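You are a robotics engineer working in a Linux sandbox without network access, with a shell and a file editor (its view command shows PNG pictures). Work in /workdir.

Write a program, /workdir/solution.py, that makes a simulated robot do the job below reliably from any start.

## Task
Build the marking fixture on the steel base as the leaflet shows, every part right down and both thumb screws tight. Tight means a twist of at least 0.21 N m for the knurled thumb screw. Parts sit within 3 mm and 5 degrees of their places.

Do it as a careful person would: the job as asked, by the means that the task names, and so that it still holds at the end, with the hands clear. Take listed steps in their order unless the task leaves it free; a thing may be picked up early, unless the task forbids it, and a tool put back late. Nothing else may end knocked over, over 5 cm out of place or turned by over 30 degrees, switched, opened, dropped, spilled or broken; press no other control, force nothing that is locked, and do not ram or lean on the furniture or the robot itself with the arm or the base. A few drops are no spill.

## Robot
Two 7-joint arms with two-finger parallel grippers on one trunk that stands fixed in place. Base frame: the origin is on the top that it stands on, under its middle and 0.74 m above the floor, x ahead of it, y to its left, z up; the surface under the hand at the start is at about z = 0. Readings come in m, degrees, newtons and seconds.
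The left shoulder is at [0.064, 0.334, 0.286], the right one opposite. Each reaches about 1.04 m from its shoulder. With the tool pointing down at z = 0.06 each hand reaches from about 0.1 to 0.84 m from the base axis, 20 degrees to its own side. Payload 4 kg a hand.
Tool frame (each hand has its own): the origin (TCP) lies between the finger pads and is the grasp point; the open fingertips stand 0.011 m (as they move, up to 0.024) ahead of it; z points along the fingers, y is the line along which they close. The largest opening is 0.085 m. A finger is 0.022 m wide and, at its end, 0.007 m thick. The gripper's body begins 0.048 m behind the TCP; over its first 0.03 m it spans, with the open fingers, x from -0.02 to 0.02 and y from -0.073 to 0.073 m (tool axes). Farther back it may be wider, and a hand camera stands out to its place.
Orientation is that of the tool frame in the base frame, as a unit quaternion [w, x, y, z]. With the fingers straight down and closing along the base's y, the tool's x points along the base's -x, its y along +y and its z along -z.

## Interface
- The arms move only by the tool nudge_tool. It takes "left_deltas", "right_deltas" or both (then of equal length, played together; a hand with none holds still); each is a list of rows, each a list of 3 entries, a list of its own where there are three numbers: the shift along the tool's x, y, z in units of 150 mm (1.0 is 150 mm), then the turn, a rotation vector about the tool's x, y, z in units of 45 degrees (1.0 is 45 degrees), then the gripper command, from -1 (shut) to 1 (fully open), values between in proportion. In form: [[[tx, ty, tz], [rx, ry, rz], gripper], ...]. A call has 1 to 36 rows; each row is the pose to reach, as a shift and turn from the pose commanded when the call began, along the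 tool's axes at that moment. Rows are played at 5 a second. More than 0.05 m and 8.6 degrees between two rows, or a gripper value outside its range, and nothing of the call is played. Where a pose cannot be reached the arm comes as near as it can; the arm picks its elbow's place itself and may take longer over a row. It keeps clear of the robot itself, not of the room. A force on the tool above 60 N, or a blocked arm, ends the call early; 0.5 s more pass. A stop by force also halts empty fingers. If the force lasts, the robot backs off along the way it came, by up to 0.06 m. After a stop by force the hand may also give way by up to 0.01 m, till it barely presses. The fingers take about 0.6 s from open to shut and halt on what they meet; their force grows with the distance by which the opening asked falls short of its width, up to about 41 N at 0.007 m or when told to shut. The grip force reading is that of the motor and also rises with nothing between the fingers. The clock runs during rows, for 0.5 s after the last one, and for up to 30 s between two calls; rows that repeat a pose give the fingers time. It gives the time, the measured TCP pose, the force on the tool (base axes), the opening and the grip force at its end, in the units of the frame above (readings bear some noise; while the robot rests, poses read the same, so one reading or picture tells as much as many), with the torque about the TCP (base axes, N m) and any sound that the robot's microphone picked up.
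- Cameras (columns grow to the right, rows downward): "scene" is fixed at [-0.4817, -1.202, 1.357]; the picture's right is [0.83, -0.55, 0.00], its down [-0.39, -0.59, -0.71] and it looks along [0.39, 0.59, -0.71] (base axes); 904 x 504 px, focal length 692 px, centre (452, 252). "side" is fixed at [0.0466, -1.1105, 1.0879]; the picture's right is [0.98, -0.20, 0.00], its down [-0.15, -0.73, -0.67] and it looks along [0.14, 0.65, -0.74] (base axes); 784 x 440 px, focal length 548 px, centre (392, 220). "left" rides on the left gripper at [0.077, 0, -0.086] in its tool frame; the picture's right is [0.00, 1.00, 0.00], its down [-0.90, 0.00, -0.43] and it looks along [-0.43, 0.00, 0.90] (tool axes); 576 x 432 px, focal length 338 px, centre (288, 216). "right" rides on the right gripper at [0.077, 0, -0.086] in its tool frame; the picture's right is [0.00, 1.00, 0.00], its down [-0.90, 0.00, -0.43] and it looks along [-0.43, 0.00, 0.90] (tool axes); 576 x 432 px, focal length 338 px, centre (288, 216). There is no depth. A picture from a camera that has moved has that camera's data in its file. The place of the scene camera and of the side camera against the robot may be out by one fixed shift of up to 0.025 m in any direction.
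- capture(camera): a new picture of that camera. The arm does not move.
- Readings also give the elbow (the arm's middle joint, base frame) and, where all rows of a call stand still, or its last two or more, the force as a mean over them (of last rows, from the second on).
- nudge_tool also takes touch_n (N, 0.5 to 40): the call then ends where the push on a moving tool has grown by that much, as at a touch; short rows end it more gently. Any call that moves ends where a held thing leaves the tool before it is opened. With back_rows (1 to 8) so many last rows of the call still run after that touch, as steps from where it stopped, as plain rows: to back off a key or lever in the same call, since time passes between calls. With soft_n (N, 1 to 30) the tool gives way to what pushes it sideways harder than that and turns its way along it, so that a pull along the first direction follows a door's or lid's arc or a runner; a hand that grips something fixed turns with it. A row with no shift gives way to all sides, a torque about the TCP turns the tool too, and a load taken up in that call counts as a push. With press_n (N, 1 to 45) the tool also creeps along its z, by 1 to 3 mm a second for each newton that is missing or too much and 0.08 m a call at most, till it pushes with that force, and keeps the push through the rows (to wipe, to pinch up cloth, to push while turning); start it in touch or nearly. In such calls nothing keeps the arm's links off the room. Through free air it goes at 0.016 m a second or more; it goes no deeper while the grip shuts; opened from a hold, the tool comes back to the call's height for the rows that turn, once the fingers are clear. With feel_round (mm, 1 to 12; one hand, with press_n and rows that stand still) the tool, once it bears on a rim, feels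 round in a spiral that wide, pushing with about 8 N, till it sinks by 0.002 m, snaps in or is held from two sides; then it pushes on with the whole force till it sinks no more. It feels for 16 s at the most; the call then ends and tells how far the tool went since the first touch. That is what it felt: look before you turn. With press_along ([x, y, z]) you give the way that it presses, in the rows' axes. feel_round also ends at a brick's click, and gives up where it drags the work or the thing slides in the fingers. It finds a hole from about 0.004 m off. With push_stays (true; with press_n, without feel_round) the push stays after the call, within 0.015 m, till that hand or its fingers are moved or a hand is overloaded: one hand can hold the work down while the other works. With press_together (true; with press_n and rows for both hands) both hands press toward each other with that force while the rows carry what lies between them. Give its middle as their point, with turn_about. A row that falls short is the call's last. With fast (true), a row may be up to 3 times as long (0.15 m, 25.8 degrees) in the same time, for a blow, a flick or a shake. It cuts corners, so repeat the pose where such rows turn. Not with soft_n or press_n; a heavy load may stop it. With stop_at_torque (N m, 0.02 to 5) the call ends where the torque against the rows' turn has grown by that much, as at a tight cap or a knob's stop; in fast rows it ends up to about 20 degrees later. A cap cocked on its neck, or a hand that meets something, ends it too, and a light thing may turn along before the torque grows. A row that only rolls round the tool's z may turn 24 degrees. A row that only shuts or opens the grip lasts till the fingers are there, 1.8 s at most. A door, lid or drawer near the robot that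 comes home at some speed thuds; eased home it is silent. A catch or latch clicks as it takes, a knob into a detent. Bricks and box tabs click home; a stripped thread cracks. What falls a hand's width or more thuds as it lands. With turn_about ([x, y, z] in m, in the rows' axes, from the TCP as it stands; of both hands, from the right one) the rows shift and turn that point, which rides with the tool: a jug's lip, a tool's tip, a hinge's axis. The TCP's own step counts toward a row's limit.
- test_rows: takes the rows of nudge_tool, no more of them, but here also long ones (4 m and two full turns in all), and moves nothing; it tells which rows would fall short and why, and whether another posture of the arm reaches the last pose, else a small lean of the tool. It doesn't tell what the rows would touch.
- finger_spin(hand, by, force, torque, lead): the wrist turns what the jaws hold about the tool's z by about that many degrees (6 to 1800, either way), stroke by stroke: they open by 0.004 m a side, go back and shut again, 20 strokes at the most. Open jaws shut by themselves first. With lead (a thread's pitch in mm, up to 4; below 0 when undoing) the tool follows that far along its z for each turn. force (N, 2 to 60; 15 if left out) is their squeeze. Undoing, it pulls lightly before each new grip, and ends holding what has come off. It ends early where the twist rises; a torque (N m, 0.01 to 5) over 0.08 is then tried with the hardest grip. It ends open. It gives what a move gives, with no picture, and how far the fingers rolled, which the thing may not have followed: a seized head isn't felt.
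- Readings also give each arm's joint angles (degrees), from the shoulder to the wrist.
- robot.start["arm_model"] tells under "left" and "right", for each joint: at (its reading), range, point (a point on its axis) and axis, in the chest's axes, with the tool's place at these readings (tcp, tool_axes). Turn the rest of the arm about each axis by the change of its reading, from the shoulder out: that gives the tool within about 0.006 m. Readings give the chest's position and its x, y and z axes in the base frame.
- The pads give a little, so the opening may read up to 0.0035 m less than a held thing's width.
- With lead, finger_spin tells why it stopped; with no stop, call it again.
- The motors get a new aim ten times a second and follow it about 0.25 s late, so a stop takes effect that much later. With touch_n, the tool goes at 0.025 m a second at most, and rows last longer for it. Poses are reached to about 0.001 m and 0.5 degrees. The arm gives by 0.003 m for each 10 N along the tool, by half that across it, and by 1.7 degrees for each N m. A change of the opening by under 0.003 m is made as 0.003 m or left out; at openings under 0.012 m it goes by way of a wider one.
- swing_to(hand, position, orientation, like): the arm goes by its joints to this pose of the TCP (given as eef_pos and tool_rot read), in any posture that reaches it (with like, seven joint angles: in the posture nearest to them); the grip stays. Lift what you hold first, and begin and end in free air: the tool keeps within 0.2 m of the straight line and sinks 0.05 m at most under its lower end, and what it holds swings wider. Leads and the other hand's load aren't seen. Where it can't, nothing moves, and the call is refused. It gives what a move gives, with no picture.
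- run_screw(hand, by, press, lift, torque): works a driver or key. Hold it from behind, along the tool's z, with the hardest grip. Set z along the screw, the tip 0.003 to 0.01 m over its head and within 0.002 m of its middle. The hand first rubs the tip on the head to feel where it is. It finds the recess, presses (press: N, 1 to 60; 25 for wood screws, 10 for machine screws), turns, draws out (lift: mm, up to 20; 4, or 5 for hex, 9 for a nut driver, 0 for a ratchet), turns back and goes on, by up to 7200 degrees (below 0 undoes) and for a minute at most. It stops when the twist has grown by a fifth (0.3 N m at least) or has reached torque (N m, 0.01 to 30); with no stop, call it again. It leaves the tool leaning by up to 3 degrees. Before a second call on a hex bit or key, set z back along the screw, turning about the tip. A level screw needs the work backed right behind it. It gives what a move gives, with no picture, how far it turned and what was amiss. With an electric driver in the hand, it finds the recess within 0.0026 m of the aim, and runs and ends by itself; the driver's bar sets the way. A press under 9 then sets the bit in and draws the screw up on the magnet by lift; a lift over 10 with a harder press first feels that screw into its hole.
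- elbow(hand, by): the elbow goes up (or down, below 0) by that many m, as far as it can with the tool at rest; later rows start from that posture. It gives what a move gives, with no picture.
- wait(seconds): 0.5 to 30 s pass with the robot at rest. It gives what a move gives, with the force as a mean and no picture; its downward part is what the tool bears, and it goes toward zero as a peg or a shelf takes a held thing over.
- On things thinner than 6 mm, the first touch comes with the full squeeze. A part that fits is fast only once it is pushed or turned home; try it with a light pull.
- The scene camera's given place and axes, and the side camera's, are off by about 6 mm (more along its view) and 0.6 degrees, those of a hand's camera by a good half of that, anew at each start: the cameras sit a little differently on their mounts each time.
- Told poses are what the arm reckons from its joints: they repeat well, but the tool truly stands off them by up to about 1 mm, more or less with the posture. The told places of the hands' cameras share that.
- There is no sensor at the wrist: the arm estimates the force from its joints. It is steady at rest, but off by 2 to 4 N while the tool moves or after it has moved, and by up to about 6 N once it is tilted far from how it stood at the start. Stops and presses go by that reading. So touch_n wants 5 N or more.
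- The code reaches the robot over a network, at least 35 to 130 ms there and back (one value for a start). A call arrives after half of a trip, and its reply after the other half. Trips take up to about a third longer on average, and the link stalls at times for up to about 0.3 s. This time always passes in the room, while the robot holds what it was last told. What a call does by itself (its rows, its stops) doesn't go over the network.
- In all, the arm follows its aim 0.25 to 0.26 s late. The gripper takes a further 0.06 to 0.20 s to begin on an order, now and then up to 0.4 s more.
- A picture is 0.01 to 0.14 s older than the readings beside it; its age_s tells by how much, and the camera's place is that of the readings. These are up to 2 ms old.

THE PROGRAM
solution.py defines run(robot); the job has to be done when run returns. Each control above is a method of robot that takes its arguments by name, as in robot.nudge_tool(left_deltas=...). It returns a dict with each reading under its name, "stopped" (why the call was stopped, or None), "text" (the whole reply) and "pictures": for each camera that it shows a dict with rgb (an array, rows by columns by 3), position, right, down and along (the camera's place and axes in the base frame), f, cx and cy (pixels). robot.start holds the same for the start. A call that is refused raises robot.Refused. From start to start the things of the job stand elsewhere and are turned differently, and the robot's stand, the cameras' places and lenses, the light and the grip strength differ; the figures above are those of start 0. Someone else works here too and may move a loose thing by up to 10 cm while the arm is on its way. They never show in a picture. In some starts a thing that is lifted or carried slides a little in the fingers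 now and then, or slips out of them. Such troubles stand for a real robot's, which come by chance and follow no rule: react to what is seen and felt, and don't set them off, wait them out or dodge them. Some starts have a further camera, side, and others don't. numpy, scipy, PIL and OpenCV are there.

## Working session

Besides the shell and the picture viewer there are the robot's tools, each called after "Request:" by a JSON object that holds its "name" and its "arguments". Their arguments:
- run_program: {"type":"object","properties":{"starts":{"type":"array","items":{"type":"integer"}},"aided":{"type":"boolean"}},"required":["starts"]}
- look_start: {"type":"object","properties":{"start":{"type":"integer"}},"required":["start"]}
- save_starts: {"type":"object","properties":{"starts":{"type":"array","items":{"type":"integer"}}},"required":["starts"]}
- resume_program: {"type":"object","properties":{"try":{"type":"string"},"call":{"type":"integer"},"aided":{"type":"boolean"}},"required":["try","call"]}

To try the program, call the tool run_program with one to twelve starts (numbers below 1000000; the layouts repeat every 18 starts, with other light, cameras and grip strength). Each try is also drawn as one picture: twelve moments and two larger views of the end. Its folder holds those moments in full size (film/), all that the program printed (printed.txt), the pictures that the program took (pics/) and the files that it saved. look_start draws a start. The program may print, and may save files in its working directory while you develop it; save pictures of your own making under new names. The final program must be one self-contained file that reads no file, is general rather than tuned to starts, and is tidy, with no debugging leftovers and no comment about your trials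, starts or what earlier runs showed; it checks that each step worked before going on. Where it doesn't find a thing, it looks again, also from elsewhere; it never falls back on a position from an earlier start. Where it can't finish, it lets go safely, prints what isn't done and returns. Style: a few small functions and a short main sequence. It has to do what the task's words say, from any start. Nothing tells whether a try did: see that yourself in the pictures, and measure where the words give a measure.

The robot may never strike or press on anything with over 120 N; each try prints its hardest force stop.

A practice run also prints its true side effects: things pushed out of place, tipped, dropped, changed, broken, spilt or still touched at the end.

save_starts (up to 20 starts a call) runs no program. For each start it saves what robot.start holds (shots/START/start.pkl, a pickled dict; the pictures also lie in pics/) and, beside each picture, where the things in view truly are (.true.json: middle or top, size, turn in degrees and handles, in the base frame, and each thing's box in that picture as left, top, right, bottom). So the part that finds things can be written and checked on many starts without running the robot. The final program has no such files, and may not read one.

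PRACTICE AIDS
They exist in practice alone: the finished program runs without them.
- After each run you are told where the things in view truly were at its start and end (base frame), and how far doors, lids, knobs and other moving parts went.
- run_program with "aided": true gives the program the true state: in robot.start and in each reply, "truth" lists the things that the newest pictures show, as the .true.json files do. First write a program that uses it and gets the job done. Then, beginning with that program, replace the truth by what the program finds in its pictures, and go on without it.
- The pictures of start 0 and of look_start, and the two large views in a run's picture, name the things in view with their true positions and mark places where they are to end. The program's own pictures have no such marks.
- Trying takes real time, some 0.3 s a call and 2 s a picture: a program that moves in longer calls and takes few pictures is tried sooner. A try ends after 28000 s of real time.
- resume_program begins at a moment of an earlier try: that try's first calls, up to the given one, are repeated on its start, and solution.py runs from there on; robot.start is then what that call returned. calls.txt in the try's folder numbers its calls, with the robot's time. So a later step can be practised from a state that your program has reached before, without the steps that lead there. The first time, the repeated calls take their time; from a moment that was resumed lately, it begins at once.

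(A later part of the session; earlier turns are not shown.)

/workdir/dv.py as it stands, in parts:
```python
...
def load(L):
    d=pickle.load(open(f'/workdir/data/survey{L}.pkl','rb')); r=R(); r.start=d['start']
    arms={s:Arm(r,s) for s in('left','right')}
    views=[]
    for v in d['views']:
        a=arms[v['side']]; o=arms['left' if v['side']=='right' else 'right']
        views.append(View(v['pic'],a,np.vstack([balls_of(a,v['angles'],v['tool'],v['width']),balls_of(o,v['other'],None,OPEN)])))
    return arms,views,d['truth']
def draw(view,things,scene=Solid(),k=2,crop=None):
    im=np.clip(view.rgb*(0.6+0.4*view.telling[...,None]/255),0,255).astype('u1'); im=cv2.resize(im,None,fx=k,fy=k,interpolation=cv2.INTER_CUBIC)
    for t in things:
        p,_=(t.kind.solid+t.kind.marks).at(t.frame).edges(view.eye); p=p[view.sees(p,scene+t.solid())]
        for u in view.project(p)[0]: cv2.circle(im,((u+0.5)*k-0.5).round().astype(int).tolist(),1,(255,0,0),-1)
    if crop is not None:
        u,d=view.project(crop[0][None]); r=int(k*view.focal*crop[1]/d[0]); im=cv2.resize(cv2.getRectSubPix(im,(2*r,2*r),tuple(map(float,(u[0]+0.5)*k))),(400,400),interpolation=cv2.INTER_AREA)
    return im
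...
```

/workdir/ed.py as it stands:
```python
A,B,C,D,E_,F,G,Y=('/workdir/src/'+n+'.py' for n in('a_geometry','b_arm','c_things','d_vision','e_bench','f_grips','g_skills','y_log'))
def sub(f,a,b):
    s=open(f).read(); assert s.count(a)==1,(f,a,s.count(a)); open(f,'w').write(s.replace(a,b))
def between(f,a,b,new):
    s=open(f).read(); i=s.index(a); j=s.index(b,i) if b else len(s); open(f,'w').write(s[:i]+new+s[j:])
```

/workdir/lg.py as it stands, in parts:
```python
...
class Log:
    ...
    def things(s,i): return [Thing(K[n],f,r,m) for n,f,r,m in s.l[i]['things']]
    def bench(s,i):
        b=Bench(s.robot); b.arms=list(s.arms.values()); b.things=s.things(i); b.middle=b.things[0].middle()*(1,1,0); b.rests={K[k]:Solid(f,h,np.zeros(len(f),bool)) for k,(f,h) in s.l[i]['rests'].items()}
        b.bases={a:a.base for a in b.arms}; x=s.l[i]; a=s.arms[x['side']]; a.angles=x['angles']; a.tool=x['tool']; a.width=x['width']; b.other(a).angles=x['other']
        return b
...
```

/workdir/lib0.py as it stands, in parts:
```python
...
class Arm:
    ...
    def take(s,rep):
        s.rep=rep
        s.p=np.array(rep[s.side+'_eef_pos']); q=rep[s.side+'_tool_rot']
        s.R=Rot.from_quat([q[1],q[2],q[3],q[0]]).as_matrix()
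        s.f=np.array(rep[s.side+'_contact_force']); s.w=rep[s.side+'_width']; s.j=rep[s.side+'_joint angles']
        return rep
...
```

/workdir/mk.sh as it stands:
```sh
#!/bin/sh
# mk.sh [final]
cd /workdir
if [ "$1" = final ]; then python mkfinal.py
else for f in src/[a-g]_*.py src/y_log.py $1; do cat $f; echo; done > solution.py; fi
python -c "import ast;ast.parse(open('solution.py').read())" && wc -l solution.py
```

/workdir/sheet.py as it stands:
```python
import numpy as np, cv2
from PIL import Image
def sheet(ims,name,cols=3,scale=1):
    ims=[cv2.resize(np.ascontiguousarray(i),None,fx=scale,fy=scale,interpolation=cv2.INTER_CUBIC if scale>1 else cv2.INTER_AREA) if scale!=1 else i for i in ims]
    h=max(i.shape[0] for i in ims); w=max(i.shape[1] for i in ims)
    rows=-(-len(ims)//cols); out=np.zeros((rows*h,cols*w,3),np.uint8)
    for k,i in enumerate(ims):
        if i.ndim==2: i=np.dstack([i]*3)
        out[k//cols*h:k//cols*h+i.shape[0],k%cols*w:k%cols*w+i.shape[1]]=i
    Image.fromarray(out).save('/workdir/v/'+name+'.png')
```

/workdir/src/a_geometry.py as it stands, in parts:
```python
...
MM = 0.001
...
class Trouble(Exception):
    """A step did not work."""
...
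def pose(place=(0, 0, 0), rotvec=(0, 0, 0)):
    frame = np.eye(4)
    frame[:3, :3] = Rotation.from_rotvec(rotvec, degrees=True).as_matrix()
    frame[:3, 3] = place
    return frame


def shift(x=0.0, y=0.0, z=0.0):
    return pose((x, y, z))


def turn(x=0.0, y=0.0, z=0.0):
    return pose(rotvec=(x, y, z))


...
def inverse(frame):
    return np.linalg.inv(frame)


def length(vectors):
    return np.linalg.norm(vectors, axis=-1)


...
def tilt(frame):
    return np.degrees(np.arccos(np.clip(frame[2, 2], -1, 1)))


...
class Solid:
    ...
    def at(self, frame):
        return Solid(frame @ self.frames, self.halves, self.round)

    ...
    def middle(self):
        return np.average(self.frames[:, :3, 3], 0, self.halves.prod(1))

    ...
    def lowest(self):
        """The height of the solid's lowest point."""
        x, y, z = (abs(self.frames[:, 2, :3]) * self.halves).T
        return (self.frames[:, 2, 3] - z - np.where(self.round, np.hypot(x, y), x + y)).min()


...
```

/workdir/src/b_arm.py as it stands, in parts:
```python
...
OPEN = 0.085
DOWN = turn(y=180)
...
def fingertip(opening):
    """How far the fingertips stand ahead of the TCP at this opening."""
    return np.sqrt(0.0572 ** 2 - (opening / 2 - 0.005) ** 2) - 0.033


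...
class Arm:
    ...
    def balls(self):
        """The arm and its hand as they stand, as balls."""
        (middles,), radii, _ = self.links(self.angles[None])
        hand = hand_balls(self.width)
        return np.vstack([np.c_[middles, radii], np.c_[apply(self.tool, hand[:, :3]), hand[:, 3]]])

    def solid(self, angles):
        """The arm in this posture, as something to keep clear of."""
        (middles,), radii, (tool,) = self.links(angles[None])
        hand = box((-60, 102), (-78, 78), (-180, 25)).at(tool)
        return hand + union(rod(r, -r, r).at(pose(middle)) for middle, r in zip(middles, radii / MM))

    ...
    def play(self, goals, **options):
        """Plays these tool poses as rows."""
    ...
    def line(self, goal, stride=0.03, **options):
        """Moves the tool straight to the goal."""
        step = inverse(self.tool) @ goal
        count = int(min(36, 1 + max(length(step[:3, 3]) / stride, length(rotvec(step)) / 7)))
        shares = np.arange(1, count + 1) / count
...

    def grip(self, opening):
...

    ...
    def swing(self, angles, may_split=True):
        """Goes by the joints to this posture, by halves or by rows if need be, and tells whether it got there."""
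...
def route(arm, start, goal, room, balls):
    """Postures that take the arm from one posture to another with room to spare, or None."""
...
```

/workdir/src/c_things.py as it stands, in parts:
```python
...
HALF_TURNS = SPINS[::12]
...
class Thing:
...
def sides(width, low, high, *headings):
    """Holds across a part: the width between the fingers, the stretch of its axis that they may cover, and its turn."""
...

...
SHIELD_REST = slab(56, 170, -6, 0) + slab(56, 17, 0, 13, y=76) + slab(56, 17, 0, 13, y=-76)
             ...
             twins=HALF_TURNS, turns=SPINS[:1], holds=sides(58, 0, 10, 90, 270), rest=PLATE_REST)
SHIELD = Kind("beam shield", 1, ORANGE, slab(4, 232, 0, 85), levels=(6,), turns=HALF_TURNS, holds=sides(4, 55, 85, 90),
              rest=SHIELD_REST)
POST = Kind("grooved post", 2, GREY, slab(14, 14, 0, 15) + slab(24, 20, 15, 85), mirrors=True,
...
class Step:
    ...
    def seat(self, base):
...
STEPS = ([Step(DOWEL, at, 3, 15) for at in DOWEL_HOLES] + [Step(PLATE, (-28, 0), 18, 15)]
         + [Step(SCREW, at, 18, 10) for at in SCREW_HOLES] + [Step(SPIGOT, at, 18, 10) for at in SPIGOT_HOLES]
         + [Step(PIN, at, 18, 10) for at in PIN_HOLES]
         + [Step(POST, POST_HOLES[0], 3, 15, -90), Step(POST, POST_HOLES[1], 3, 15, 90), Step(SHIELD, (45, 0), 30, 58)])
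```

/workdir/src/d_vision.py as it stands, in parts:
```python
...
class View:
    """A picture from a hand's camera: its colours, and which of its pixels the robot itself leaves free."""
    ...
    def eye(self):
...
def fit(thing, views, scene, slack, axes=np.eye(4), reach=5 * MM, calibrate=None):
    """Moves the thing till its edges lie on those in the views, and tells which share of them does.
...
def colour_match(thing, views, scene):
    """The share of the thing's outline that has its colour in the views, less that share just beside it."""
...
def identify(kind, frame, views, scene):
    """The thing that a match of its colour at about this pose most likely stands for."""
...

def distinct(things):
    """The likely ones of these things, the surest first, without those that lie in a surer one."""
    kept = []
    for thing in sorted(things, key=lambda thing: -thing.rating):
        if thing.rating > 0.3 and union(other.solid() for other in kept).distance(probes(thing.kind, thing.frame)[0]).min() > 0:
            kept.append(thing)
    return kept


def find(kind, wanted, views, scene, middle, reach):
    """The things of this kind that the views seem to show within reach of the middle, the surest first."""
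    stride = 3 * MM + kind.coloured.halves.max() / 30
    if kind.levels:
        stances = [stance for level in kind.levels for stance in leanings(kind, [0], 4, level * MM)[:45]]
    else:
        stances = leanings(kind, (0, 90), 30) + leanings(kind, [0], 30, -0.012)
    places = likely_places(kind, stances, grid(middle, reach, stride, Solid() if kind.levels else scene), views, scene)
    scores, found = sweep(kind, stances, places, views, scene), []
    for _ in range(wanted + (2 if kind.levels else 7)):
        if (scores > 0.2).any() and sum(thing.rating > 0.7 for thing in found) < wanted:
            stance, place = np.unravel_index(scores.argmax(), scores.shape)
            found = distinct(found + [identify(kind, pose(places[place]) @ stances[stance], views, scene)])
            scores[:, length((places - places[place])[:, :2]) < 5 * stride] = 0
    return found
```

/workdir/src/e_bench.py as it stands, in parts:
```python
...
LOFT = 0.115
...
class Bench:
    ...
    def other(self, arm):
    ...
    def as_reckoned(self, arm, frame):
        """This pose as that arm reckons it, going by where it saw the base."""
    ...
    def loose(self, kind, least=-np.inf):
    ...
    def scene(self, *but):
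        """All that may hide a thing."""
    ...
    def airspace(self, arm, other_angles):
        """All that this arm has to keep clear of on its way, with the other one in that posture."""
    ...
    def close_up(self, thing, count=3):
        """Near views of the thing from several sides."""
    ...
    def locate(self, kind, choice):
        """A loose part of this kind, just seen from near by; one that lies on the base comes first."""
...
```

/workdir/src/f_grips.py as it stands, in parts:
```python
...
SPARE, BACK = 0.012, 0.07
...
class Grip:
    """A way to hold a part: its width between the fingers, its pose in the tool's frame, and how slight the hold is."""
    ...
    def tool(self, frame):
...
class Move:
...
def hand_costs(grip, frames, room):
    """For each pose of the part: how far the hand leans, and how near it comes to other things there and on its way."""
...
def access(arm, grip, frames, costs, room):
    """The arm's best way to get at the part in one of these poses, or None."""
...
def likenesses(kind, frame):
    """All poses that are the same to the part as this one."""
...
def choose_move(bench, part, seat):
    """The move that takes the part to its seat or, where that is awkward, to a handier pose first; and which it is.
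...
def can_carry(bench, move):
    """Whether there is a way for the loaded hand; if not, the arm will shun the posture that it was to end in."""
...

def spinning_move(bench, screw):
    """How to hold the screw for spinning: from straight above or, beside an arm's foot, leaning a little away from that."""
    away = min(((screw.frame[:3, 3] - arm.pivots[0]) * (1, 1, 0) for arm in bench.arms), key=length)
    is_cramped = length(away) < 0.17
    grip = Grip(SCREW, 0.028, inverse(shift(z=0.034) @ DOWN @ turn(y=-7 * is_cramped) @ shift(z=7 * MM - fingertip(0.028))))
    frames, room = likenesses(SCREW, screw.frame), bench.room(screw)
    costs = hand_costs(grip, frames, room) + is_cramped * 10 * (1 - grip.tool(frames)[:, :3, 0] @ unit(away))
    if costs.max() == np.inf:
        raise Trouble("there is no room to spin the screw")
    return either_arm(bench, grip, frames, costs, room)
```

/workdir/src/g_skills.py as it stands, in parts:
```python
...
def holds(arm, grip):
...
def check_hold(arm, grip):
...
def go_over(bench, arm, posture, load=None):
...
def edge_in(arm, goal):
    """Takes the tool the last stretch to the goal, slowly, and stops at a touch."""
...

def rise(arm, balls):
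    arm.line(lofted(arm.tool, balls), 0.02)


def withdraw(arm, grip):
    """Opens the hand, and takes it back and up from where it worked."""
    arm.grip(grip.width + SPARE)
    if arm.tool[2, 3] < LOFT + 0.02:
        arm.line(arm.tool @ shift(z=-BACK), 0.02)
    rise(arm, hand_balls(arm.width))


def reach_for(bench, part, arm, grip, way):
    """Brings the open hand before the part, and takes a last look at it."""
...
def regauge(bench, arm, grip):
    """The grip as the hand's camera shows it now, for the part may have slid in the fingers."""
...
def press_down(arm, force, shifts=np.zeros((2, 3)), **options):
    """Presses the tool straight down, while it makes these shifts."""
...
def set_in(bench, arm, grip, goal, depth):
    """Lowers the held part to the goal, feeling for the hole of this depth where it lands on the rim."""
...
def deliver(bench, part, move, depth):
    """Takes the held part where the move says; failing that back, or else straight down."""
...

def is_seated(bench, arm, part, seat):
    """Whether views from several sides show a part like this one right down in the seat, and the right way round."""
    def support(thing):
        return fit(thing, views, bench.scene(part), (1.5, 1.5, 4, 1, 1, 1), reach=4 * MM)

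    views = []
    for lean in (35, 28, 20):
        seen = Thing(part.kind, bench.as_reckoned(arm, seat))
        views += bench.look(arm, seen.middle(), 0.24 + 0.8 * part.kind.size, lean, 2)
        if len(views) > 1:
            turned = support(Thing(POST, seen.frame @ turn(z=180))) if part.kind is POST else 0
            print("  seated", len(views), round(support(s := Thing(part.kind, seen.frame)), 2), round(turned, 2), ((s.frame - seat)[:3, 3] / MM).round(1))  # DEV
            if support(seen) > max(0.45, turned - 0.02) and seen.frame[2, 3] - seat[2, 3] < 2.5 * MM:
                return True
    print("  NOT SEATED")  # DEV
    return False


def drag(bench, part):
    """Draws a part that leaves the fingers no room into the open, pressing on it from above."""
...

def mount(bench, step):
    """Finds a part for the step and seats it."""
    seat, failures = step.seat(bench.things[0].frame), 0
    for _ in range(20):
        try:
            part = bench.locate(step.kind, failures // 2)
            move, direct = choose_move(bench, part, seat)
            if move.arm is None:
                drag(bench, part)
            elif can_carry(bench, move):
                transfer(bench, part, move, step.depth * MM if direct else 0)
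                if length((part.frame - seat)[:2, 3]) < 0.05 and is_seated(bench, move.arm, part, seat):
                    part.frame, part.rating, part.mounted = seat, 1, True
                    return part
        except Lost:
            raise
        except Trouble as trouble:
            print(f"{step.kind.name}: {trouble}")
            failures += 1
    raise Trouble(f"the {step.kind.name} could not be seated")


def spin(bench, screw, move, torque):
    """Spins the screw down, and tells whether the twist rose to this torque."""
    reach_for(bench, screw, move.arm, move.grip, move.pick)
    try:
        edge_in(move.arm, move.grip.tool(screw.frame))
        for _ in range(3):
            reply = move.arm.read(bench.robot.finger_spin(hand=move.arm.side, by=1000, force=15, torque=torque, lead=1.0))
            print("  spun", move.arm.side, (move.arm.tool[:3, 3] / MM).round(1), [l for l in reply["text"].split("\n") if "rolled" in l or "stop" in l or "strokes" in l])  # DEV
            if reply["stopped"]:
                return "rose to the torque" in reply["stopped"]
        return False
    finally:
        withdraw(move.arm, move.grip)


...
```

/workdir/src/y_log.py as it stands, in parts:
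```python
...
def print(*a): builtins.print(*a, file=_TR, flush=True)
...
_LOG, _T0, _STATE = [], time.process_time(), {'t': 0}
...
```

```bash
cd /workdir && python - <<'E'
from ed import *
between(G,'def regauge(','def press_down(','')
between(G,'def set_in(','def deliver(','''def set_in(arm, grip, goal, depth):
    """Lowers the held part to the goal, feeling for the hole of this depth where it lands on the rim."""
    rim = depth
    for width, share in ((4, 0.45), (6, 0.45), (8, 0.75)):
        arm.line(shift(z=rim + 0.015) @ grip.tool(goal), 0.02)
        check_hold(arm, grip)
        arm.line(shift(z=rim + 0.006) @ grip.tool(goal), 0.01)
        for options in ({"feel_round": width}, {}):
            r = press_down(arm, 10, **options)
            check_hold(arm, grip)
            print("  press", options, (((arm.tool @ grip.held) - goal)[:3, 3] / MM).round(1), arm.force, (r["stopped"] or "")[-90:-44])  # DEV
            height = (arm.tool @ grip.held)[2, 3] - goal[2, 3]
            if height < rim - depth + share * min(depth, 0.027):
                return
        rim = max(rim, height)  # The part may have slid down in the fingers.
    raise Trouble(f"the {grip.kind.name} does not go in")


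def set_down(arm, grip, goal):
    """Lowers the held part till it bears on what is under it."""
    arm.line(shift(z=0.03) @ grip.tool(goal), 0.02)
    arm.line(shift(z=-3 * MM) @ grip.tool(goal), 2 * MM, touch_n=8)


def carry(bench, arm, grip, way, goal, depth):
    """Lifts the held part and takes it to the goal: into a hole of this depth, or else onto the bench."""
    rise(arm, grip.balls())
    check_hold(arm, grip)
    go_over(bench, arm, way.loaded, grip)
    check_hold(arm, grip)
    if depth:
        set_in(arm, grip, goal, depth)
    else:
        set_down(arm, grip, goal)


''')
E
cat mkr.py; ls x*.py; cat x7.py; for s in 61 62 55 64; do grep 'STEP beam' runs/026_start$s/trace.txt; done
```

```text
"""mkr.py RUN VIEW snippet.py : dev solution with the bench's state at that view embedded; snippet defines go(bench)"""
import sys,pickle,glob,base64,subprocess
d=glob.glob(f'runs/{sys.argv[1]}*')[0]; l=pickle.load(open(d+'/log.pkl','rb')); i=int(sys.argv[2]); i%=len(l)
st=l[0].get('start') or pickle.load(open(f"data/survey{int(d.split('start')[1])%18}.pkl",'rb'))['start']
last={s:[x for x in l[:i+1] if x['side']==s][-1] for s in('left','right')}
state=dict(model=st['arm_model'],chest=st['chest position'],things=l[i]['things'],rests=l[i]['rests'],mount={s:x['mount'] for s,x in last.items()},base={s:x['base'] for s,x in last.items()})
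subprocess.run('./mk.sh')
open('solution.py','a').write(f'''
import base64
_S=pickle.loads(base64.b64decode({base64.b64encode(pickle.dumps(state))!r}))
def _run(robot):
    robot.start.update(robot.wait(seconds=0.5)); robot.start['arm_model']=_S['model']; robot.start['chest position']=_S['chest']
    K={{k.name:k for k in (BASE,)+LARGE+SMALL}}
    b=Bench(robot); b.things=[Thing(K[n],f,r,m) for n,f,r,m in _S['things']]; b.middle=b.things[0].middle()*(1,1,0)
    b.rests={{K[k]:Solid(f,h,np.zeros(len(f),bool)) for k,(f,h) in _S['rests'].items()}}
    for a in b.arms: a.mount_error=_S['mount'][a.side]; b.bases[a]=_S['base'][a.side]; a.opening=a.width
    go(b)
'''+open(sys.argv[3]).read())
x1.py
x2.py
x3.py
x4.py
x5.py
x6.py
x7.py
def go(b):
    x=_X; arm=b.arms[1]; grip=Grip(DOWEL,x['width'],x['held']); goal=grip.tool(x['pick']); arm.opening=0.024
    print('feet gap', clearance(hand_balls(0.024),goal,ARM_FEET), arm.angles, arm.gaps(arm.solve(goal[None],arm.angles[None])[0],Solid()+MAST,hand_balls(0.024)))
    steps=inverse(arm.tool)@np.array([arm.tool@shift(z=BACK*s/7) for s in range(1,8)])
    rows=[[(s[:3,3]/0.15).tolist(),(rotvec(s)/45).tolist(),-0.4] for s in steps]
    print(b.robot.test_rows(right_deltas=rows)['text'])
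    r=arm.line(goal,5*MM,touch_n=10); print(r['text'][:700]); print((arm.tool-goal)[:3,3], arm.angles, clearance(hand_balls(0.024),arm.tool,ARM_FEET))
    hb=hand_balls(0.024); d=ARM_FEET.distance(apply(arm.tool,hb[:,:3]))-hb[:,3]; print(hb[d.argmin()], arm.gaps(arm.angles[None],Solid()+MAST,hb))
STEP beam shield (45, 0) [t1930 v126 cpu150]
STEP beam shield (45, 0) [t1863 v126 cpu154]
STEP beam shield (45, 0) [t1824 v123 cpu160]
STEP beam shield (45, 0) [t1932 v132 cpu172]
```

```bash
cd /workdir && cat > x8.py <<'E'
def go(b):
    import os
    rng=np.random.default_rng(int.from_bytes(os.urandom(4),'little'))
    step=STEPS[-1]; seat=step.seat(b.things[0].frame)
    part=b.locate(SHIELD,0); move,_=choose_move(b,part,seat); arm,grip=move.arm,move.grip
    reach_for(b,part,arm,grip,move.pick); edge_in(arm,grip.tool(part.frame)); arm.grip(0); b.things.remove(part)
    rise(arm,grip.balls()); f=rng.uniform(0.1,1)
    path=np.vstack([arm.angles,route(arm,arm.angles,move.place.loaded,b.airspace(arm,b.other(arm).angles),grip.balls())])
    d=np.r_[0,np.cumsum(length(np.diff(path,axis=0)))]; at=np.array([np.interp(f*d[-1],d,path[:,j]) for j in range(7)])
    for p,dd in zip(path[1:],d[1:]):
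        if dd<f*d[-1]: arm.swing(p)
    arm.swing(at); arm.opening=0.02; arm.play([arm.tool@turn(x=rng.uniform(-3,3))@shift(y=rng.uniform(-0.02,0.02))]); b.robot.wait(seconds=2)
    where=(arm.tool@grip.held)[:3,3]; part.frame=pose(where*(1,1,0)); part.rating=0; b.things.append(part)
    b.close_up(part)
    builtins.print('f',round(f,2),'at',(where-b.middle).round(3),[(x['centre'],x['size'],x['tilt'],x['yaw']) for x in _STATE['truth'] if 'orange' in x['name']])
E
python mkr.py 026_start61 126 x8.py; awk '$2>1925 && $2<1945' runs/026_start61/calls.txt; awk '$2>1858 && $2<1875' runs/026_start62/calls.txt; python -c "import cv2;print(cv2.__version__,hasattr(cv2,'approxPolyN'))"
```

```text
1568 solution.py
604 1928.8 s swing_to
605 1929.9 s wait
606 1930.0 s capture
607 1932.4 s swing_to
608 1933.5 s wait
609 1933.6 s capture
610 1937.9 s swing_to
611 1939.0 s wait
612 1939.1 s capture
613 1944.5 s swing_to
591 1858.1 s wait
592 1858.1 s capture
593 1861.8 s swing_to
594 1862.9 s wait
595 1862.9 s capture
596 1868.2 s swing_to
597 1869.4 s wait
598 1869.5 s capture
4.12.0 True
```

Request:
{"name": "resume_program", "arguments": {"try": "026_start61", "call": 606, "aided": true}}

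```text
start 61: the program ran to its end; ended at 1974 s after 32 calls; force stops 0; side effects: none; picture: runs/027_start61/film.png
truly, at the start (base frame, m): blue nest plate middle [0.405, 0.07, 0.017], turned -2.0 degrees; dowel pin middle [0.454, -0.402, 0.015], turned -147.0 degrees; grooved post middle [0.385, -0.464, 0.046], turned -85.0 degrees; dowel pin middle [0.396, -0.61, 0.015], turned -48.0 degrees; grooved post middle [0.39, -0.524, 0.046], turned 95.0 degrees; round spigot middle [0.092, 0.216, 0.011], turned 136.0 degrees; brass stop pin middle [0.106, 0.01, 0.019], turned 178.0 degrees; round spigot middle [0.462, -0.102, 0.011], turned -134.0 degrees; brass stop pin middle [0.431, 0.136, 0.019], turned -65.0 degrees; round spigot middle [0.322, 0.35, 0.011], turned -20.0 degrees; brass stop pin middle [0.403, -0.047, 0.019], turned -115.0 degrees; orange beam shield middle [0.303, -0.384, 0.049], turned -96.0 degrees; knurled thumb screw middle [0.473, -0.538, 0.014], turned 50.0 degrees; knurled thumb screw middle [0.568, -0.521, 0.014], turned 20.0 degrees; fixture leaflet middle [0.642, -0.228, 0.133], turned -96.0 degrees; screw block middle [0.307, -0.501, 0.008], turned -85.0 degrees
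truly, at the end (base frame, m): blue nest plate middle [0.264, -0.155, 0.023], turned -90.0 degrees; dowel pin middle [0.25, -0.263, 0.018], turned -126.0 degrees; grooved post middle [0.337, -0.275, 0.046], turned 90.0 degrees; dowel pin middle [0.25, -0.047, 0.018], turned 56.0 degrees; grooved post middle [0.337, -0.035, 0.046], turned -90.0 degrees; round spigot middle [0.264, -0.155, 0.029], turned -45.0 degrees; brass stop pin middle [0.284, -0.183, 0.037], turned -69.0 degrees; round spigot middle [0.263, -0.085, 0.029], turned 53.0 degrees; brass stop pin middle [0.283, -0.253, 0.037], turned 100.0 degrees; round spigot middle [0.264, -0.225, 0.029], turned 99.0 degrees; brass stop pin middle [0.284, -0.114, 0.037], turned 95.0 degrees; orange beam shield middle [0.413, -0.291, 0.015], turned 26.0 degrees; knurled thumb screw middle [0.264, -0.02, 0.032], turned 128.0 degrees; knurled thumb screw middle [0.264, -0.29, 0.032], turned 139.0 degrees; shield rest middle [0.303, -0.384, 0.01], turned -96.0 degrees; fixture leaflet middle [0.642, -0.228, 0.133], turned -96.0 degrees
f 0.51 at [ 0.062 -0.142  0.116] [([0.413, -0.291, 0.015], [0.004, 0.232, 0.085], 87, 26.0)]
END [t1974 v7 cpu2] [] []
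```

Request:
{"name": "resume_program", "arguments": {"try": "026_start61", "call": 606, "aided": true}}

```text
start 61: the program ran to its end; ended at 1988 s after 32 calls; force stops 0; side effects: none; picture: runs/028_start61/film.png
truly, at the start (base frame, m): blue nest plate middle [0.405, 0.07, 0.017], turned -2.0 degrees; dowel pin middle [0.454, -0.402, 0.015], turned -147.0 degrees; grooved post middle [0.385, -0.464, 0.046], turned -85.0 degrees; dowel pin middle [0.396, -0.61, 0.015], turned -48.0 degrees; grooved post middle [0.39, -0.524, 0.046], turned 95.0 degrees; round spigot middle [0.092, 0.216, 0.011], turned 136.0 degrees; brass stop pin middle [0.106, 0.01, 0.019], turned 178.0 degrees; round spigot middle [0.462, -0.102, 0.011], turned -134.0 degrees; brass stop pin middle [0.431, 0.136, 0.019], turned -65.0 degrees; round spigot middle [0.322, 0.35, 0.011], turned -20.0 degrees; brass stop pin middle [0.403, -0.047, 0.019], turned -115.0 degrees; orange beam shield middle [0.303, -0.384, 0.049], turned -96.0 degrees; knurled thumb screw middle [0.473, -0.538, 0.014], turned 50.0 degrees; knurled thumb screw middle [0.568, -0.521, 0.014], turned 20.0 degrees; fixture leaflet middle [0.642, -0.228, 0.133], turned -96.0 degrees; screw block middle [0.307, -0.501, 0.008], turned -85.0 degrees
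truly, at the end (base frame, m): blue nest plate middle [0.264, -0.155, 0.023], turned -90.0 degrees; dowel pin middle [0.25, -0.263, 0.018], turned -126.0 degrees; grooved post middle [0.337, -0.275, 0.046], turned 90.0 degrees; dowel pin middle [0.25, -0.047, 0.018], turned 56.0 degrees; grooved post middle [0.337, -0.035, 0.046], turned -90.0 degrees; round spigot middle [0.264, -0.155, 0.029], turned -45.0 degrees; brass stop pin middle [0.284, -0.183, 0.037], turned -69.0 degrees; round spigot middle [0.263, -0.085, 0.029], turned 53.0 degrees; brass stop pin middle [0.283, -0.253, 0.037], turned 100.0 degrees; round spigot middle [0.264, -0.225, 0.029], turned 99.0 degrees; brass stop pin middle [0.284, -0.114, 0.037], turned 95.0 degrees; orange beam shield middle [0.397, -0.376, 0.019], turned 174.0 degrees; knurled thumb screw middle [0.264, -0.02, 0.032], turned 128.0 degrees; knurled thumb screw middle [0.264, -0.29, 0.032], turned 139.0 degrees; shield rest middle [0.303, -0.385, 0.01], turned -96.0 degrees; screw block middle [0.307, -0.501, 0.008], turned -85.0 degrees
f 0.4 at [ 0.055 -0.167  0.117] [([0.397, -0.376, 0.019], [0.004, 0.232, 0.085], 97, 174.0)]
END [t1988 v7 cpu2] [] []
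```

Request:
{"name": "resume_program", "arguments": {"try": "026_start61", "call": 606, "aided": true}}

```text
start 61: the program ran to its end; ended at 1980 s after 32 calls; force stops 0; side effects: none; picture: runs/029_start61/film.png
truly, at the start (base frame, m): blue nest plate middle [0.405, 0.07, 0.017], turned -2.0 degrees; dowel pin middle [0.454, -0.402, 0.015], turned -147.0 degrees; grooved post middle [0.385, -0.464, 0.046], turned -85.0 degrees; dowel pin middle [0.396, -0.61, 0.015], turned -48.0 degrees; grooved post middle [0.39, -0.524, 0.046], turned 95.0 degrees; round spigot middle [0.092, 0.216, 0.011], turned 136.0 degrees; brass stop pin middle [0.106, 0.01, 0.019], turned 178.0 degrees; round spigot middle [0.462, -0.102, 0.011], turned -134.0 degrees; brass stop pin middle [0.431, 0.136, 0.019], turned -65.0 degrees; round spigot middle [0.322, 0.35, 0.011], turned -20.0 degrees; brass stop pin middle [0.403, -0.047, 0.019], turned -115.0 degrees; orange beam shield middle [0.303, -0.384, 0.049], turned -96.0 degrees; knurled thumb screw middle [0.473, -0.538, 0.014], turned 50.0 degrees; knurled thumb screw middle [0.568, -0.521, 0.014], turned 20.0 degrees; fixture leaflet middle [0.642, -0.228, 0.133], turned -96.0 degrees; screw block middle [0.307, -0.501, 0.008], turned -85.0 degrees
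truly, at the end (base frame, m): blue nest plate middle [0.264, -0.155, 0.023], turned -90.0 degrees; dowel pin middle [0.25, -0.263, 0.018], turned -126.0 degrees; grooved post middle [0.337, -0.275, 0.046], turned 90.0 degrees; grooved post middle [0.337, -0.035, 0.046], turned -90.0 degrees; round spigot middle [0.264, -0.155, 0.029], turned -45.0 degrees; brass stop pin middle [0.282, -0.182, 0.038], turned -74.0 degrees; round spigot middle [0.263, -0.085, 0.029], turned 53.0 degrees; brass stop pin middle [0.283, -0.253, 0.037], turned 100.0 degrees; round spigot middle [0.264, -0.225, 0.029], turned 99.0 degrees; brass stop pin middle [0.284, -0.114, 0.037], turned 95.0 degrees; orange beam shield middle [0.334, -0.218, 0.04], turned 43.0 degrees; knurled thumb screw middle [0.264, -0.02, 0.032], turned 128.0 degrees; knurled thumb screw middle [0.264, -0.29, 0.032], turned 139.0 degrees; shield rest middle [0.303, -0.385, 0.01], turned -96.0 degrees; fixture leaflet middle [0.642, -0.228, 0.133], turned -96.0 degrees; screw block middle [0.307, -0.501, 0.008], turned -85.0 degrees
f 0.54 at [ 0.042 -0.113  0.116] [([0.334, -0.218, 0.04], [0.004, 0.232, 0.085], 98, 43.0)]
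END [t1980 v7 cpu2] [] []
```

Request:
{"name": "resume_program", "arguments": {"try": "026_start61", "call": 606, "aided": true}}

```text
start 61: the program ran to its end; ended at 1988 s after 32 calls; force stops 0; side effects: none; picture: runs/030_start61/film.png
truly, at the start (base frame, m): blue nest plate middle [0.405, 0.07, 0.017], turned -2.0 degrees; dowel pin middle [0.454, -0.402, 0.015], turned -147.0 degrees; grooved post middle [0.385, -0.464, 0.046], turned -85.0 degrees; dowel pin middle [0.396, -0.61, 0.015], turned -48.0 degrees; grooved post middle [0.39, -0.524, 0.046], turned 95.0 degrees; round spigot middle [0.092, 0.216, 0.011], turned 136.0 degrees; brass stop pin middle [0.106, 0.01, 0.019], turned 178.0 degrees; round spigot middle [0.462, -0.102, 0.011], turned -134.0 degrees; brass stop pin middle [0.431, 0.136, 0.019], turned -65.0 degrees; round spigot middle [0.322, 0.35, 0.011], turned -20.0 degrees; brass stop pin middle [0.403, -0.047, 0.019], turned -115.0 degrees; orange beam shield middle [0.303, -0.384, 0.049], turned -96.0 degrees; knurled thumb screw middle [0.473, -0.538, 0.014], turned 50.0 degrees; knurled thumb screw middle [0.568, -0.521, 0.014], turned 20.0 degrees; fixture leaflet middle [0.642, -0.228, 0.133], turned -96.0 degrees; screw block middle [0.307, -0.501, 0.008], turned -85.0 degrees
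truly, at the end (base frame, m): blue nest plate middle [0.264, -0.155, 0.023], turned -90.0 degrees; dowel pin middle [0.25, -0.263, 0.018], turned -126.0 degrees; grooved post middle [0.337, -0.275, 0.046], turned 90.0 degrees; dowel pin middle [0.25, -0.047, 0.018], turned 56.0 degrees; grooved post middle [0.337, -0.035, 0.046], turned -90.0 degrees; round spigot middle [0.264, -0.155, 0.029], turned -45.0 degrees; brass stop pin middle [0.284, -0.183, 0.037], turned -69.0 degrees; round spigot middle [0.263, -0.085, 0.029], turned 53.0 degrees; brass stop pin middle [0.283, -0.253, 0.037], turned 100.0 degrees; round spigot middle [0.264, -0.225, 0.029], turned 99.0 degrees; brass stop pin middle [0.284, -0.114, 0.037], turned 95.0 degrees; orange beam shield middle [0.391, -0.366, 0.02], turned 175.0 degrees; knurled thumb screw middle [0.264, -0.02, 0.032], turned 128.0 degrees; knurled thumb screw middle [0.264, -0.29, 0.032], turned 139.0 degrees; shield rest middle [0.303, -0.385, 0.01], turned -96.0 degrees; screw block middle [0.307, -0.501, 0.008], turned -85.0 degrees
f 0.43 at [ 0.06  -0.164  0.117] [([0.391, -0.366, 0.02], [0.004, 0.232, 0.085], 95, 175.0)]
END [t1988 v7 cpu2] [] []
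```

```bash
cd /workdir && cat > t_x.py <<'E'
import glob,numpy as np
from PIL import Image
from sheet import sheet
ims=[]
for r in ('027','028','029','030'):
    fs=sorted(glob.glob(f'runs/{r}_*/pics/*.png'),key=lambda f:int(f.split('/')[-1].split('_')[0])); ims+=[np.array(Image.open(f).convert('RGB')) for f in fs[-3:]]
sheet(ims,'t',3,0.75)
E
python t_x.py; ls runs/027_start61/pics
```

```text
664_right.json
664_right.png
669_right.json
669_right.png
672_right.json
672_right.png
675_right.json
675_right.png
681_right.json
681_right.png
691_right.json
691_right.png
694_right.json
694_right.png
697_right.json
697_right.png
```

View /workdir/v/t.png

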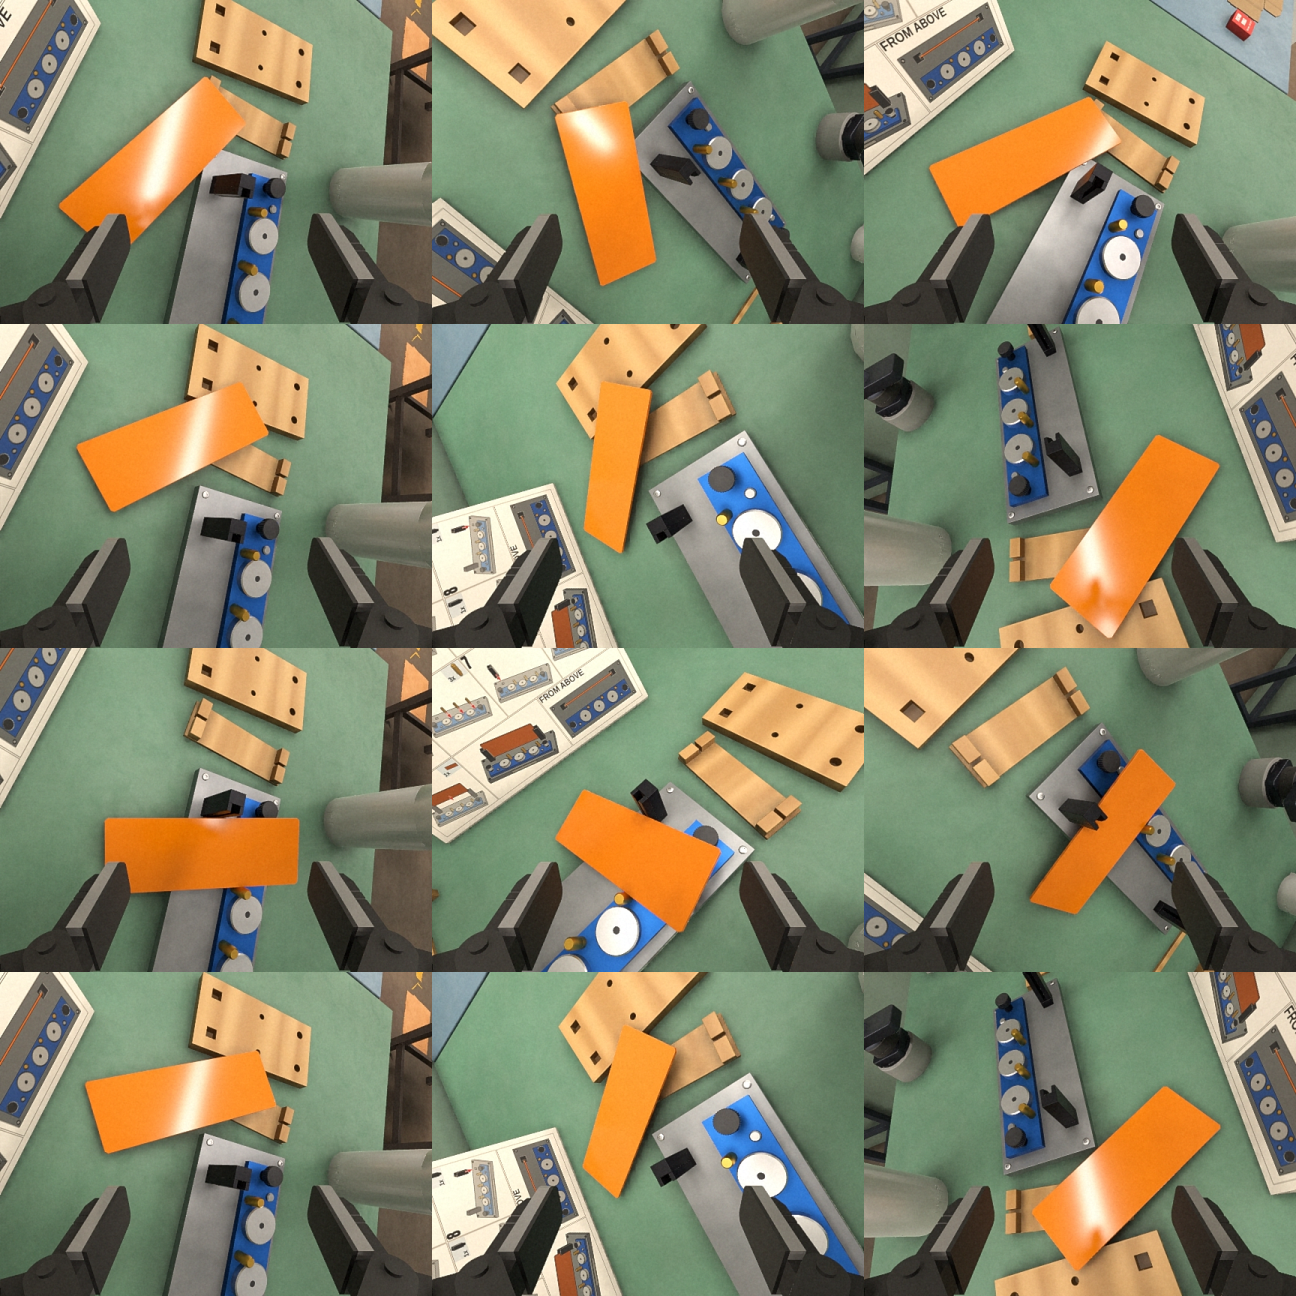

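```bash
cd /workdir && tail -3 runs/030_start61/calls.txt; tail -2 runs/029_start61/calls.txt; tail -1 runs/027_start61/calls.txt; python - <<'E'
from ed import *
sub(C,'''levels=(6,), turns=HALF_TURNS, holds=sides(4, 55, 85, 90),
              rest=SHIELD_REST)''','''levels=(6,), holds=sides(4, 55, 85, 90), rest=SHIELD_REST,
              turns=HALF_TURNS + tuple(pose((0, 0, 0.085), (180, 0, 0)) @ half for half in HALF_TURNS))''')
sub(D,'''def distinct(things):''','''def fallen(kind, views, scene):
    """Flat things of this kind in any pose: with their corners on those of a patch of their colour in a view."""
    (frame,), (half,) = kind.solid.frames, kind.solid.halves
    face = np.insert([(1, 1), (1, -1), (-1, -1), (-1, 1)], half.argmin(), 0, 1) * half + frame[:3, 3]
    things = []
    for view in views:
        patches = cv2.findContours(view.masks[kind.colour] & view.free, cv2.RETR_EXTERNAL, cv2.CHAIN_APPROX_SIMPLE)[0]
        for patch in [patch for patch in patches if cv2.contourArea(patch) > 1500 and len(cv2.convexHull(patch)) > 4]:
            corners = (cv2.approxPolyN(patch.astype(np.float32), 4).reshape(4, 2) - view.middle) / view.focal
            for first, way in itertools.product((0, 1), (1, -1)):
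                _, turning, place = cv2.solvePnP(face, np.roll(corners[::way], first, 0), np.eye(3), None, flags=cv2.SOLVEPNP_SQPNP)
                things.append(Thing(kind, view.camera @ pose(place[:, 0], np.degrees(turning[:, 0]))))
    things = [thing for thing in things if abs(thing.middle()[2] - 0.04) < 0.08 and tilt(thing.frame) < 135]
    things = sorted(things, key=lambda thing: -colour_match(thing, views, scene))[:3]
    for thing in things:
        fit(thing, views, scene, (15, 15, 15, 10, 10, 10), reach=0.015)
    return [identify(kind, thing.frame, views, scene) for thing in things]


def distinct(things):''')
sub(D,'''            scores[:, length((places - places[place])[:, :2]) < 5 * stride] = 0
''','''            scores[:, length((places - places[place])[:, :2]) < 5 * stride] = 0
    if kind.levels and kind.holds and all(thing.rating < 0.75 for thing in found):
        found = distinct(found + fallen(kind, views, scene))
''')
E
cat > t_x.py <<'E'
from lg import *
ims=[]; P=Log('026_start61')
for r in sys.argv[1:]:
    l=pickle.load(open(glob.glob(f'runs/{r}_*')[0]+'/log.pkl','rb')); l[0]['start']=P.l[0]['start']; l.insert(0,[x for x in P.l if x['side']=='left'][-1]); l[0]['start']=P.l[0]['start']
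    fs=sorted(glob.glob(f'runs/{r}_*/pics/*.png'),key=lambda f:int(f.split('/')[-1].split('_')[0]))[-3:]
    views=[View(dict(x['pic'],rgb=np.array(Image.open(f).convert('RGB'))),P.arms[x['side']],x['balls'].astype(float)) for x,f in zip(l[-3:],fs)]
    b=P.bench(126); sh=b.loose(SHIELD)[0]; b.things.remove(sh); t0=time.time()
    found=find(SHIELD,1,views,b.scene(),b.middle[:2]+(0.08,0),(0.415,0.59)); tr=[x for x in l[-1]['truth'] if 'orange' in x['name']][0]
    print(r,[(round(t.rating,2),t.dbg,((t.middle()-tr['centre'])/MM).round(1),round(tilt(t.frame))) for t in found],tr['tilt'],round(time.time()-t0,1))
    ims+=[draw(v,found[:1],b.scene(),1) for v in views]
sheet(ims,'t',3,0.7)
E
OMP_NUM_THREADS=1 python t_x.py 027 028 029 030
```

```text
636 1986.9 s swing_to
637 1988.0 s wait
638 1988.1 s capture
637 1980.0 s wait
638 1980.1 s capture
638 1974.5 s capture
027 [(np.float64(0.69), (0.88, 0.7, 0.0), array([ 0.4, -0.2,  0.5]), 87)] 87 1.2
028 [(np.float64(0.73), (0.88, 0.78, 0.0), array([0.7, 0.4, 0.9]), 97)] 97 0.9
029 [(np.float64(0.76), (0.82, 0.89, 0.0), array([1.1, 0.1, 0.8]), 82)] 98 1.3
030 [(np.float64(0.72), (0.85, 0.78, 0.0), array([1.3, 0.2, 0.9]), 85)] 95 1.0
```

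```bash
cd /workdir && rm -rf old/src_026 && cp -r src old/src_026 && python - <<'E'
from ed import *
sub(F,'''def spinning_move(''','''def passing_moves(bench, shield, seat):
    """For a shield that lies flat: how one hand lifts it by its long edges, and how the other takes it on to its seat; or None."""
    def way(arm, grip, frames):
        return access(arm, grip, frames, hand_costs(grip, frames, room), room)

    room, pairs = bench.room(shield), []
    for giver, side, aside, beyond in itertools.product(bench.arms, (1, -1), (0.035, 0.01, 0.06, -0.015), (8, 3, 0.6)):
        taker, meeting = bench.other(giver), pose((0.3, 0, 0.3), (45 * giver.sign, 0, 0)) @ turn(z=90 * giver.sign)
        across = pose((-beyond * MM, -side * aside, OPEN / 2), (0, -90, 0)) @ turn(z=-90 * side)
        above = shift(y=side * (0.07 - aside), z=0.06) @ DOWN @ turn(z=90 * side)
        edges, faces = (Grip(SHIELD, width, shift(z=fingertip(width)) @ inverse(tips)) for width, tips in ((OPEN, across), (4 * MM, above)))
        ways = [way(giver, edges, likenesses(SHIELD, shield.frame)), way(giver, edges, meeting[None]),
                way(taker, faces, meeting[None]), way(taker, faces, likenesses(SHIELD, seat))]
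        if all(ways):
            cost = sum(each.cost for each in ways) + 10 * abs(aside - 0.03) - beyond / 10
            pairs.append((Move(cost, giver, edges, *ways[:2]), Move(cost, taker, faces, *ways[2:])))
    return min(pairs, key=lambda pair: pair[0].cost, default=None)


def spinning_move(''')
sub(G,'''def rise(arm, balls):''','''def straddle(arm, goal):
    """Sets the wide open fingers about a thing that is just as wide: one against its edge first, then the other."""
    edge = shift(y=OPEN / 2, z=fingertip(OPEN) - 4 * MM)
    tilted = goal @ edge @ turn(x=8) @ inverse(edge)
    edge_in(arm, tilted @ shift(y=4 * MM))
    arm.line(tilted @ shift(y=-MM), 2 * MM)
    arm.line(goal @ shift(y=-4 * MM), MM, touch_n=12)


def close_on(arm, grip, frame):
    """Brings the open hand about the part in this pose, and shuts it."""
    (straddle if grip.width == OPEN else edge_in)(arm, grip.tool(frame))
    arm.grip(0)
    check_hold(arm, grip)


def rise(arm, balls):''')
sub(G,'''    arm.grip(grip.width + SPARE)
    if arm.tool[2, 3] < LOFT + 0.02:
''','''    is_free = arm.width < 0.4 * grip.width and arm.tool[2, 3] > LOFT + 0.02
    arm.grip(grip.width + SPARE)
    if not is_free:
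''')
between(G,'def carry(','def is_seated(','''def carry(bench, arm, grip, way):
    """Lifts the held part and takes it over its place."""
    rise(arm, grip.balls())
    check_hold(arm, grip)
    go_over(bench, arm, way.loaded, grip)
    check_hold(arm, grip)


def deliver(bench, part, move, put):
    """Takes the held part where the move says and puts it there; failing that back, or else straight down."""
    arm, grip = move.arm, move.grip
    for way, goal, put in ((move.place, bench.as_reckoned(arm, move.place.frame), put), (move.pick, part.frame, set_down)):
        try:
            if way and holds(arm, grip):
                carry(bench, arm, grip, way)
                put(arm, grip, goal)
                part.frame = goal
                return
        except Trouble as trouble:
            print(f"{part.kind.name}: {trouble}")
    if holds(arm, grip):
        arm.line(shift(z=-part.kind.solid.at(arm.tool @ grip.held).lowest()) @ arm.tool, touch_n=8)
    print("  LOST at", (arm.tool @ grip.held)[:3, 3].round(3), "from", part.frame[:3, 3].round(3), arm.width)  # DEV
    part.frame, part.rating = pose(arm.tool[:3, 3] * (1, 1, 0)), 0


def transfer(bench, part, move, put):
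    """Picks the part up, delivers it and takes the hand away."""
    reach_for(bench, part, move.arm, move.grip, move.pick)
    try:
        close_on(move.arm, move.grip, part.frame)
        bench.things.remove(part)
        deliver(bench, part, move, put)
        bench.things.append(part)
    finally:
        withdraw(move.arm, move.grip)


def pass_across(bench, shield, give, take, put):
    """Takes the shield to its seat by way of both hands."""
    def hand_over(giver, grip, _):
        take.arm.grip(take.grip.width + SPARE)
        if not bench.go(take.arm, take.pick.empty[None]):
            raise Trouble("the hands cannot meet")
        try:
            close_on(take.arm, take.grip, giver.tool @ grip.held)
        except Trouble:
            withdraw(take.arm, take.grip)
            raise

    transfer(bench, shield, give, hand_over)
    if holds(take.arm, take.grip):
        bench.things.remove(shield)
        deliver(bench, shield, Move(arm=take.arm, grip=take.grip, place=take.place), put)
        bench.things.append(shield)
        withdraw(take.arm, take.grip)


''')
between(G,'def mount(','def spin(','''def advance(bench, part, seat, depth):
    """Takes the part to its seat or a step toward that, and gives the arm that carried it, if any did."""
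    move, is_direct = choose_move(bench, part, seat)
    put = functools.partial(set_in, depth=depth) if is_direct else set_down
    if move.arm is None and part.kind is SHIELD and (moves := passing_moves(bench, part, seat)):
        print("  PASS", moves[0].arm.side, round(moves[0].cost, 2), (moves[0].grip.held[:3, 3] / MM).round())  # DEV
        pass_across(bench, part, *moves, put)
        return moves[1].arm
    if move.arm is None:
        drag(bench, part)
    elif can_carry(bench, move):
        transfer(bench, part, move, put)
        return move.arm
    return None


def mount(bench, step):
    """Finds a part for the step and seats it."""
    seat, failures = step.seat(bench.things[0].frame), 0
    for _ in range(20):
        try:
            part = bench.locate(step.kind, failures // 2)
            arm = advance(bench, part, seat, step.depth * MM)
            if arm and length((part.frame - seat)[:2, 3]) < 0.05 and is_seated(bench, arm, part, seat):
                part.frame, part.rating, part.mounted = seat, 1, True
                return part
        except Lost:
            raise
        except Trouble as trouble:
            print(f"{step.kind.name}: {trouble}")
            failures += 1
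    raise Trouble(f"the {step.kind.name} could not be seated")


''')
E
cat > x9.py <<'E'
def go(b):
    global _LIMIT; _LIMIT=b.robot.start['time_s']+600
    b.loose(SHIELD)[0].rating=0
    mount(b,STEPS[-1])
E
python mkr.py 026_start61 126 x9.py
```

```text
1651 solution.py
```

Request:
{"name": "resume_program", "arguments": {"try": "030_start61", "call": 638, "aided": true}}

```text
start 61: the program ran to its end; ended at 2123 s after 53 calls; force stops 0; side effects: none; picture: runs/031_start61/film.png
truly, at the start (base frame, m): blue nest plate middle [0.405, 0.07, 0.017], turned -2.0 degrees; dowel pin middle [0.454, -0.402, 0.015], turned -147.0 degrees; grooved post middle [0.385, -0.464, 0.046], turned -85.0 degrees; dowel pin middle [0.396, -0.61, 0.015], turned -48.0 degrees; grooved post middle [0.39, -0.524, 0.046], turned 95.0 degrees; round spigot middle [0.092, 0.216, 0.011], turned 136.0 degrees; brass stop pin middle [0.106, 0.01, 0.019], turned 178.0 degrees; round spigot middle [0.462, -0.102, 0.011], turned -134.0 degrees; brass stop pin middle [0.431, 0.136, 0.019], turned -65.0 degrees; round spigot middle [0.322, 0.35, 0.011], turned -20.0 degrees; brass stop pin middle [0.403, -0.047, 0.019], turned -115.0 degrees; orange beam shield middle [0.303, -0.384, 0.049], turned -96.0 degrees; knurled thumb screw middle [0.473, -0.538, 0.014], turned 50.0 degrees; knurled thumb screw middle [0.568, -0.521, 0.014], turned 20.0 degrees; fixture leaflet middle [0.642, -0.228, 0.133], turned -96.0 degrees; screw block middle [0.307, -0.501, 0.008], turned -85.0 degrees
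truly, at the end (base frame, m): blue nest plate middle [0.264, -0.155, 0.023], turned -90.0 degrees; dowel pin middle [0.25, -0.263, 0.018], turned -126.0 degrees; grooved post middle [0.337, -0.275, 0.046], turned 90.0 degrees; dowel pin middle [0.25, -0.047, 0.018], turned 56.0 degrees; grooved post middle [0.337, -0.035, 0.046], turned -90.0 degrees; round spigot middle [0.264, -0.155, 0.029], turned -45.0 degrees; brass stop pin middle [0.284, -0.183, 0.037], turned -69.0 degrees; round spigot middle [0.263, -0.085, 0.029], turned 53.0 degrees; brass stop pin middle [0.283, -0.253, 0.037], turned 100.0 degrees; round spigot middle [0.264, -0.225, 0.029], turned 99.0 degrees; brass stop pin middle [0.284, -0.114, 0.037], turned 95.0 degrees; orange beam shield middle [0.337, -0.156, 0.073], turned 0.0 degrees; knurled thumb screw middle [0.264, -0.02, 0.032], turned 128.0 degrees; knurled thumb screw middle [0.264, -0.29, 0.032], turned 139.0 degrees; plate rest middle [0.404, 0.069, 0.006], turned -92.0 degrees; fixture leaflet middle [0.642, -0.228, 0.133], turned -96.0 degrees
END [t2123 v9 cpu10] [] ['drag']
```

```bash
cd /workdir && cat runs/031_start61/trace.txt | cut -c1-200
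```

```text
STEP beam shield (45, 0) [t1989 v0 cpu0]
 lead shield [ 304 -384   49] t0 h84 r0.00
 update [t2003 v3 cpu2] 3 new ['shield [ 392 -366   21] t85 h174 r0.74']
 update [t2019 v6 cpu4] 3 new ['shield [ 392 -366   21] t85 h172 r0.81']
 part shield [ 392 -366   21] t85 h172 r0.81 err [1.2 0.1 1. ] true t95 y175.0
  PASS right 0.48 [-35.  42.   2.]
  hover 0.8 [ 0.  -0.1 -0.3]
  press {'feel_round': 4} [ 0.5 -2.   1.3] [1.6 9.8 9.1] 
  seated 2 0.86 0 [-1.4 -1.2 -0.5]
 done err [ 0.8  1.2 -0.2] true t180 y0.0
END [t2123 v9 cpu10]
```

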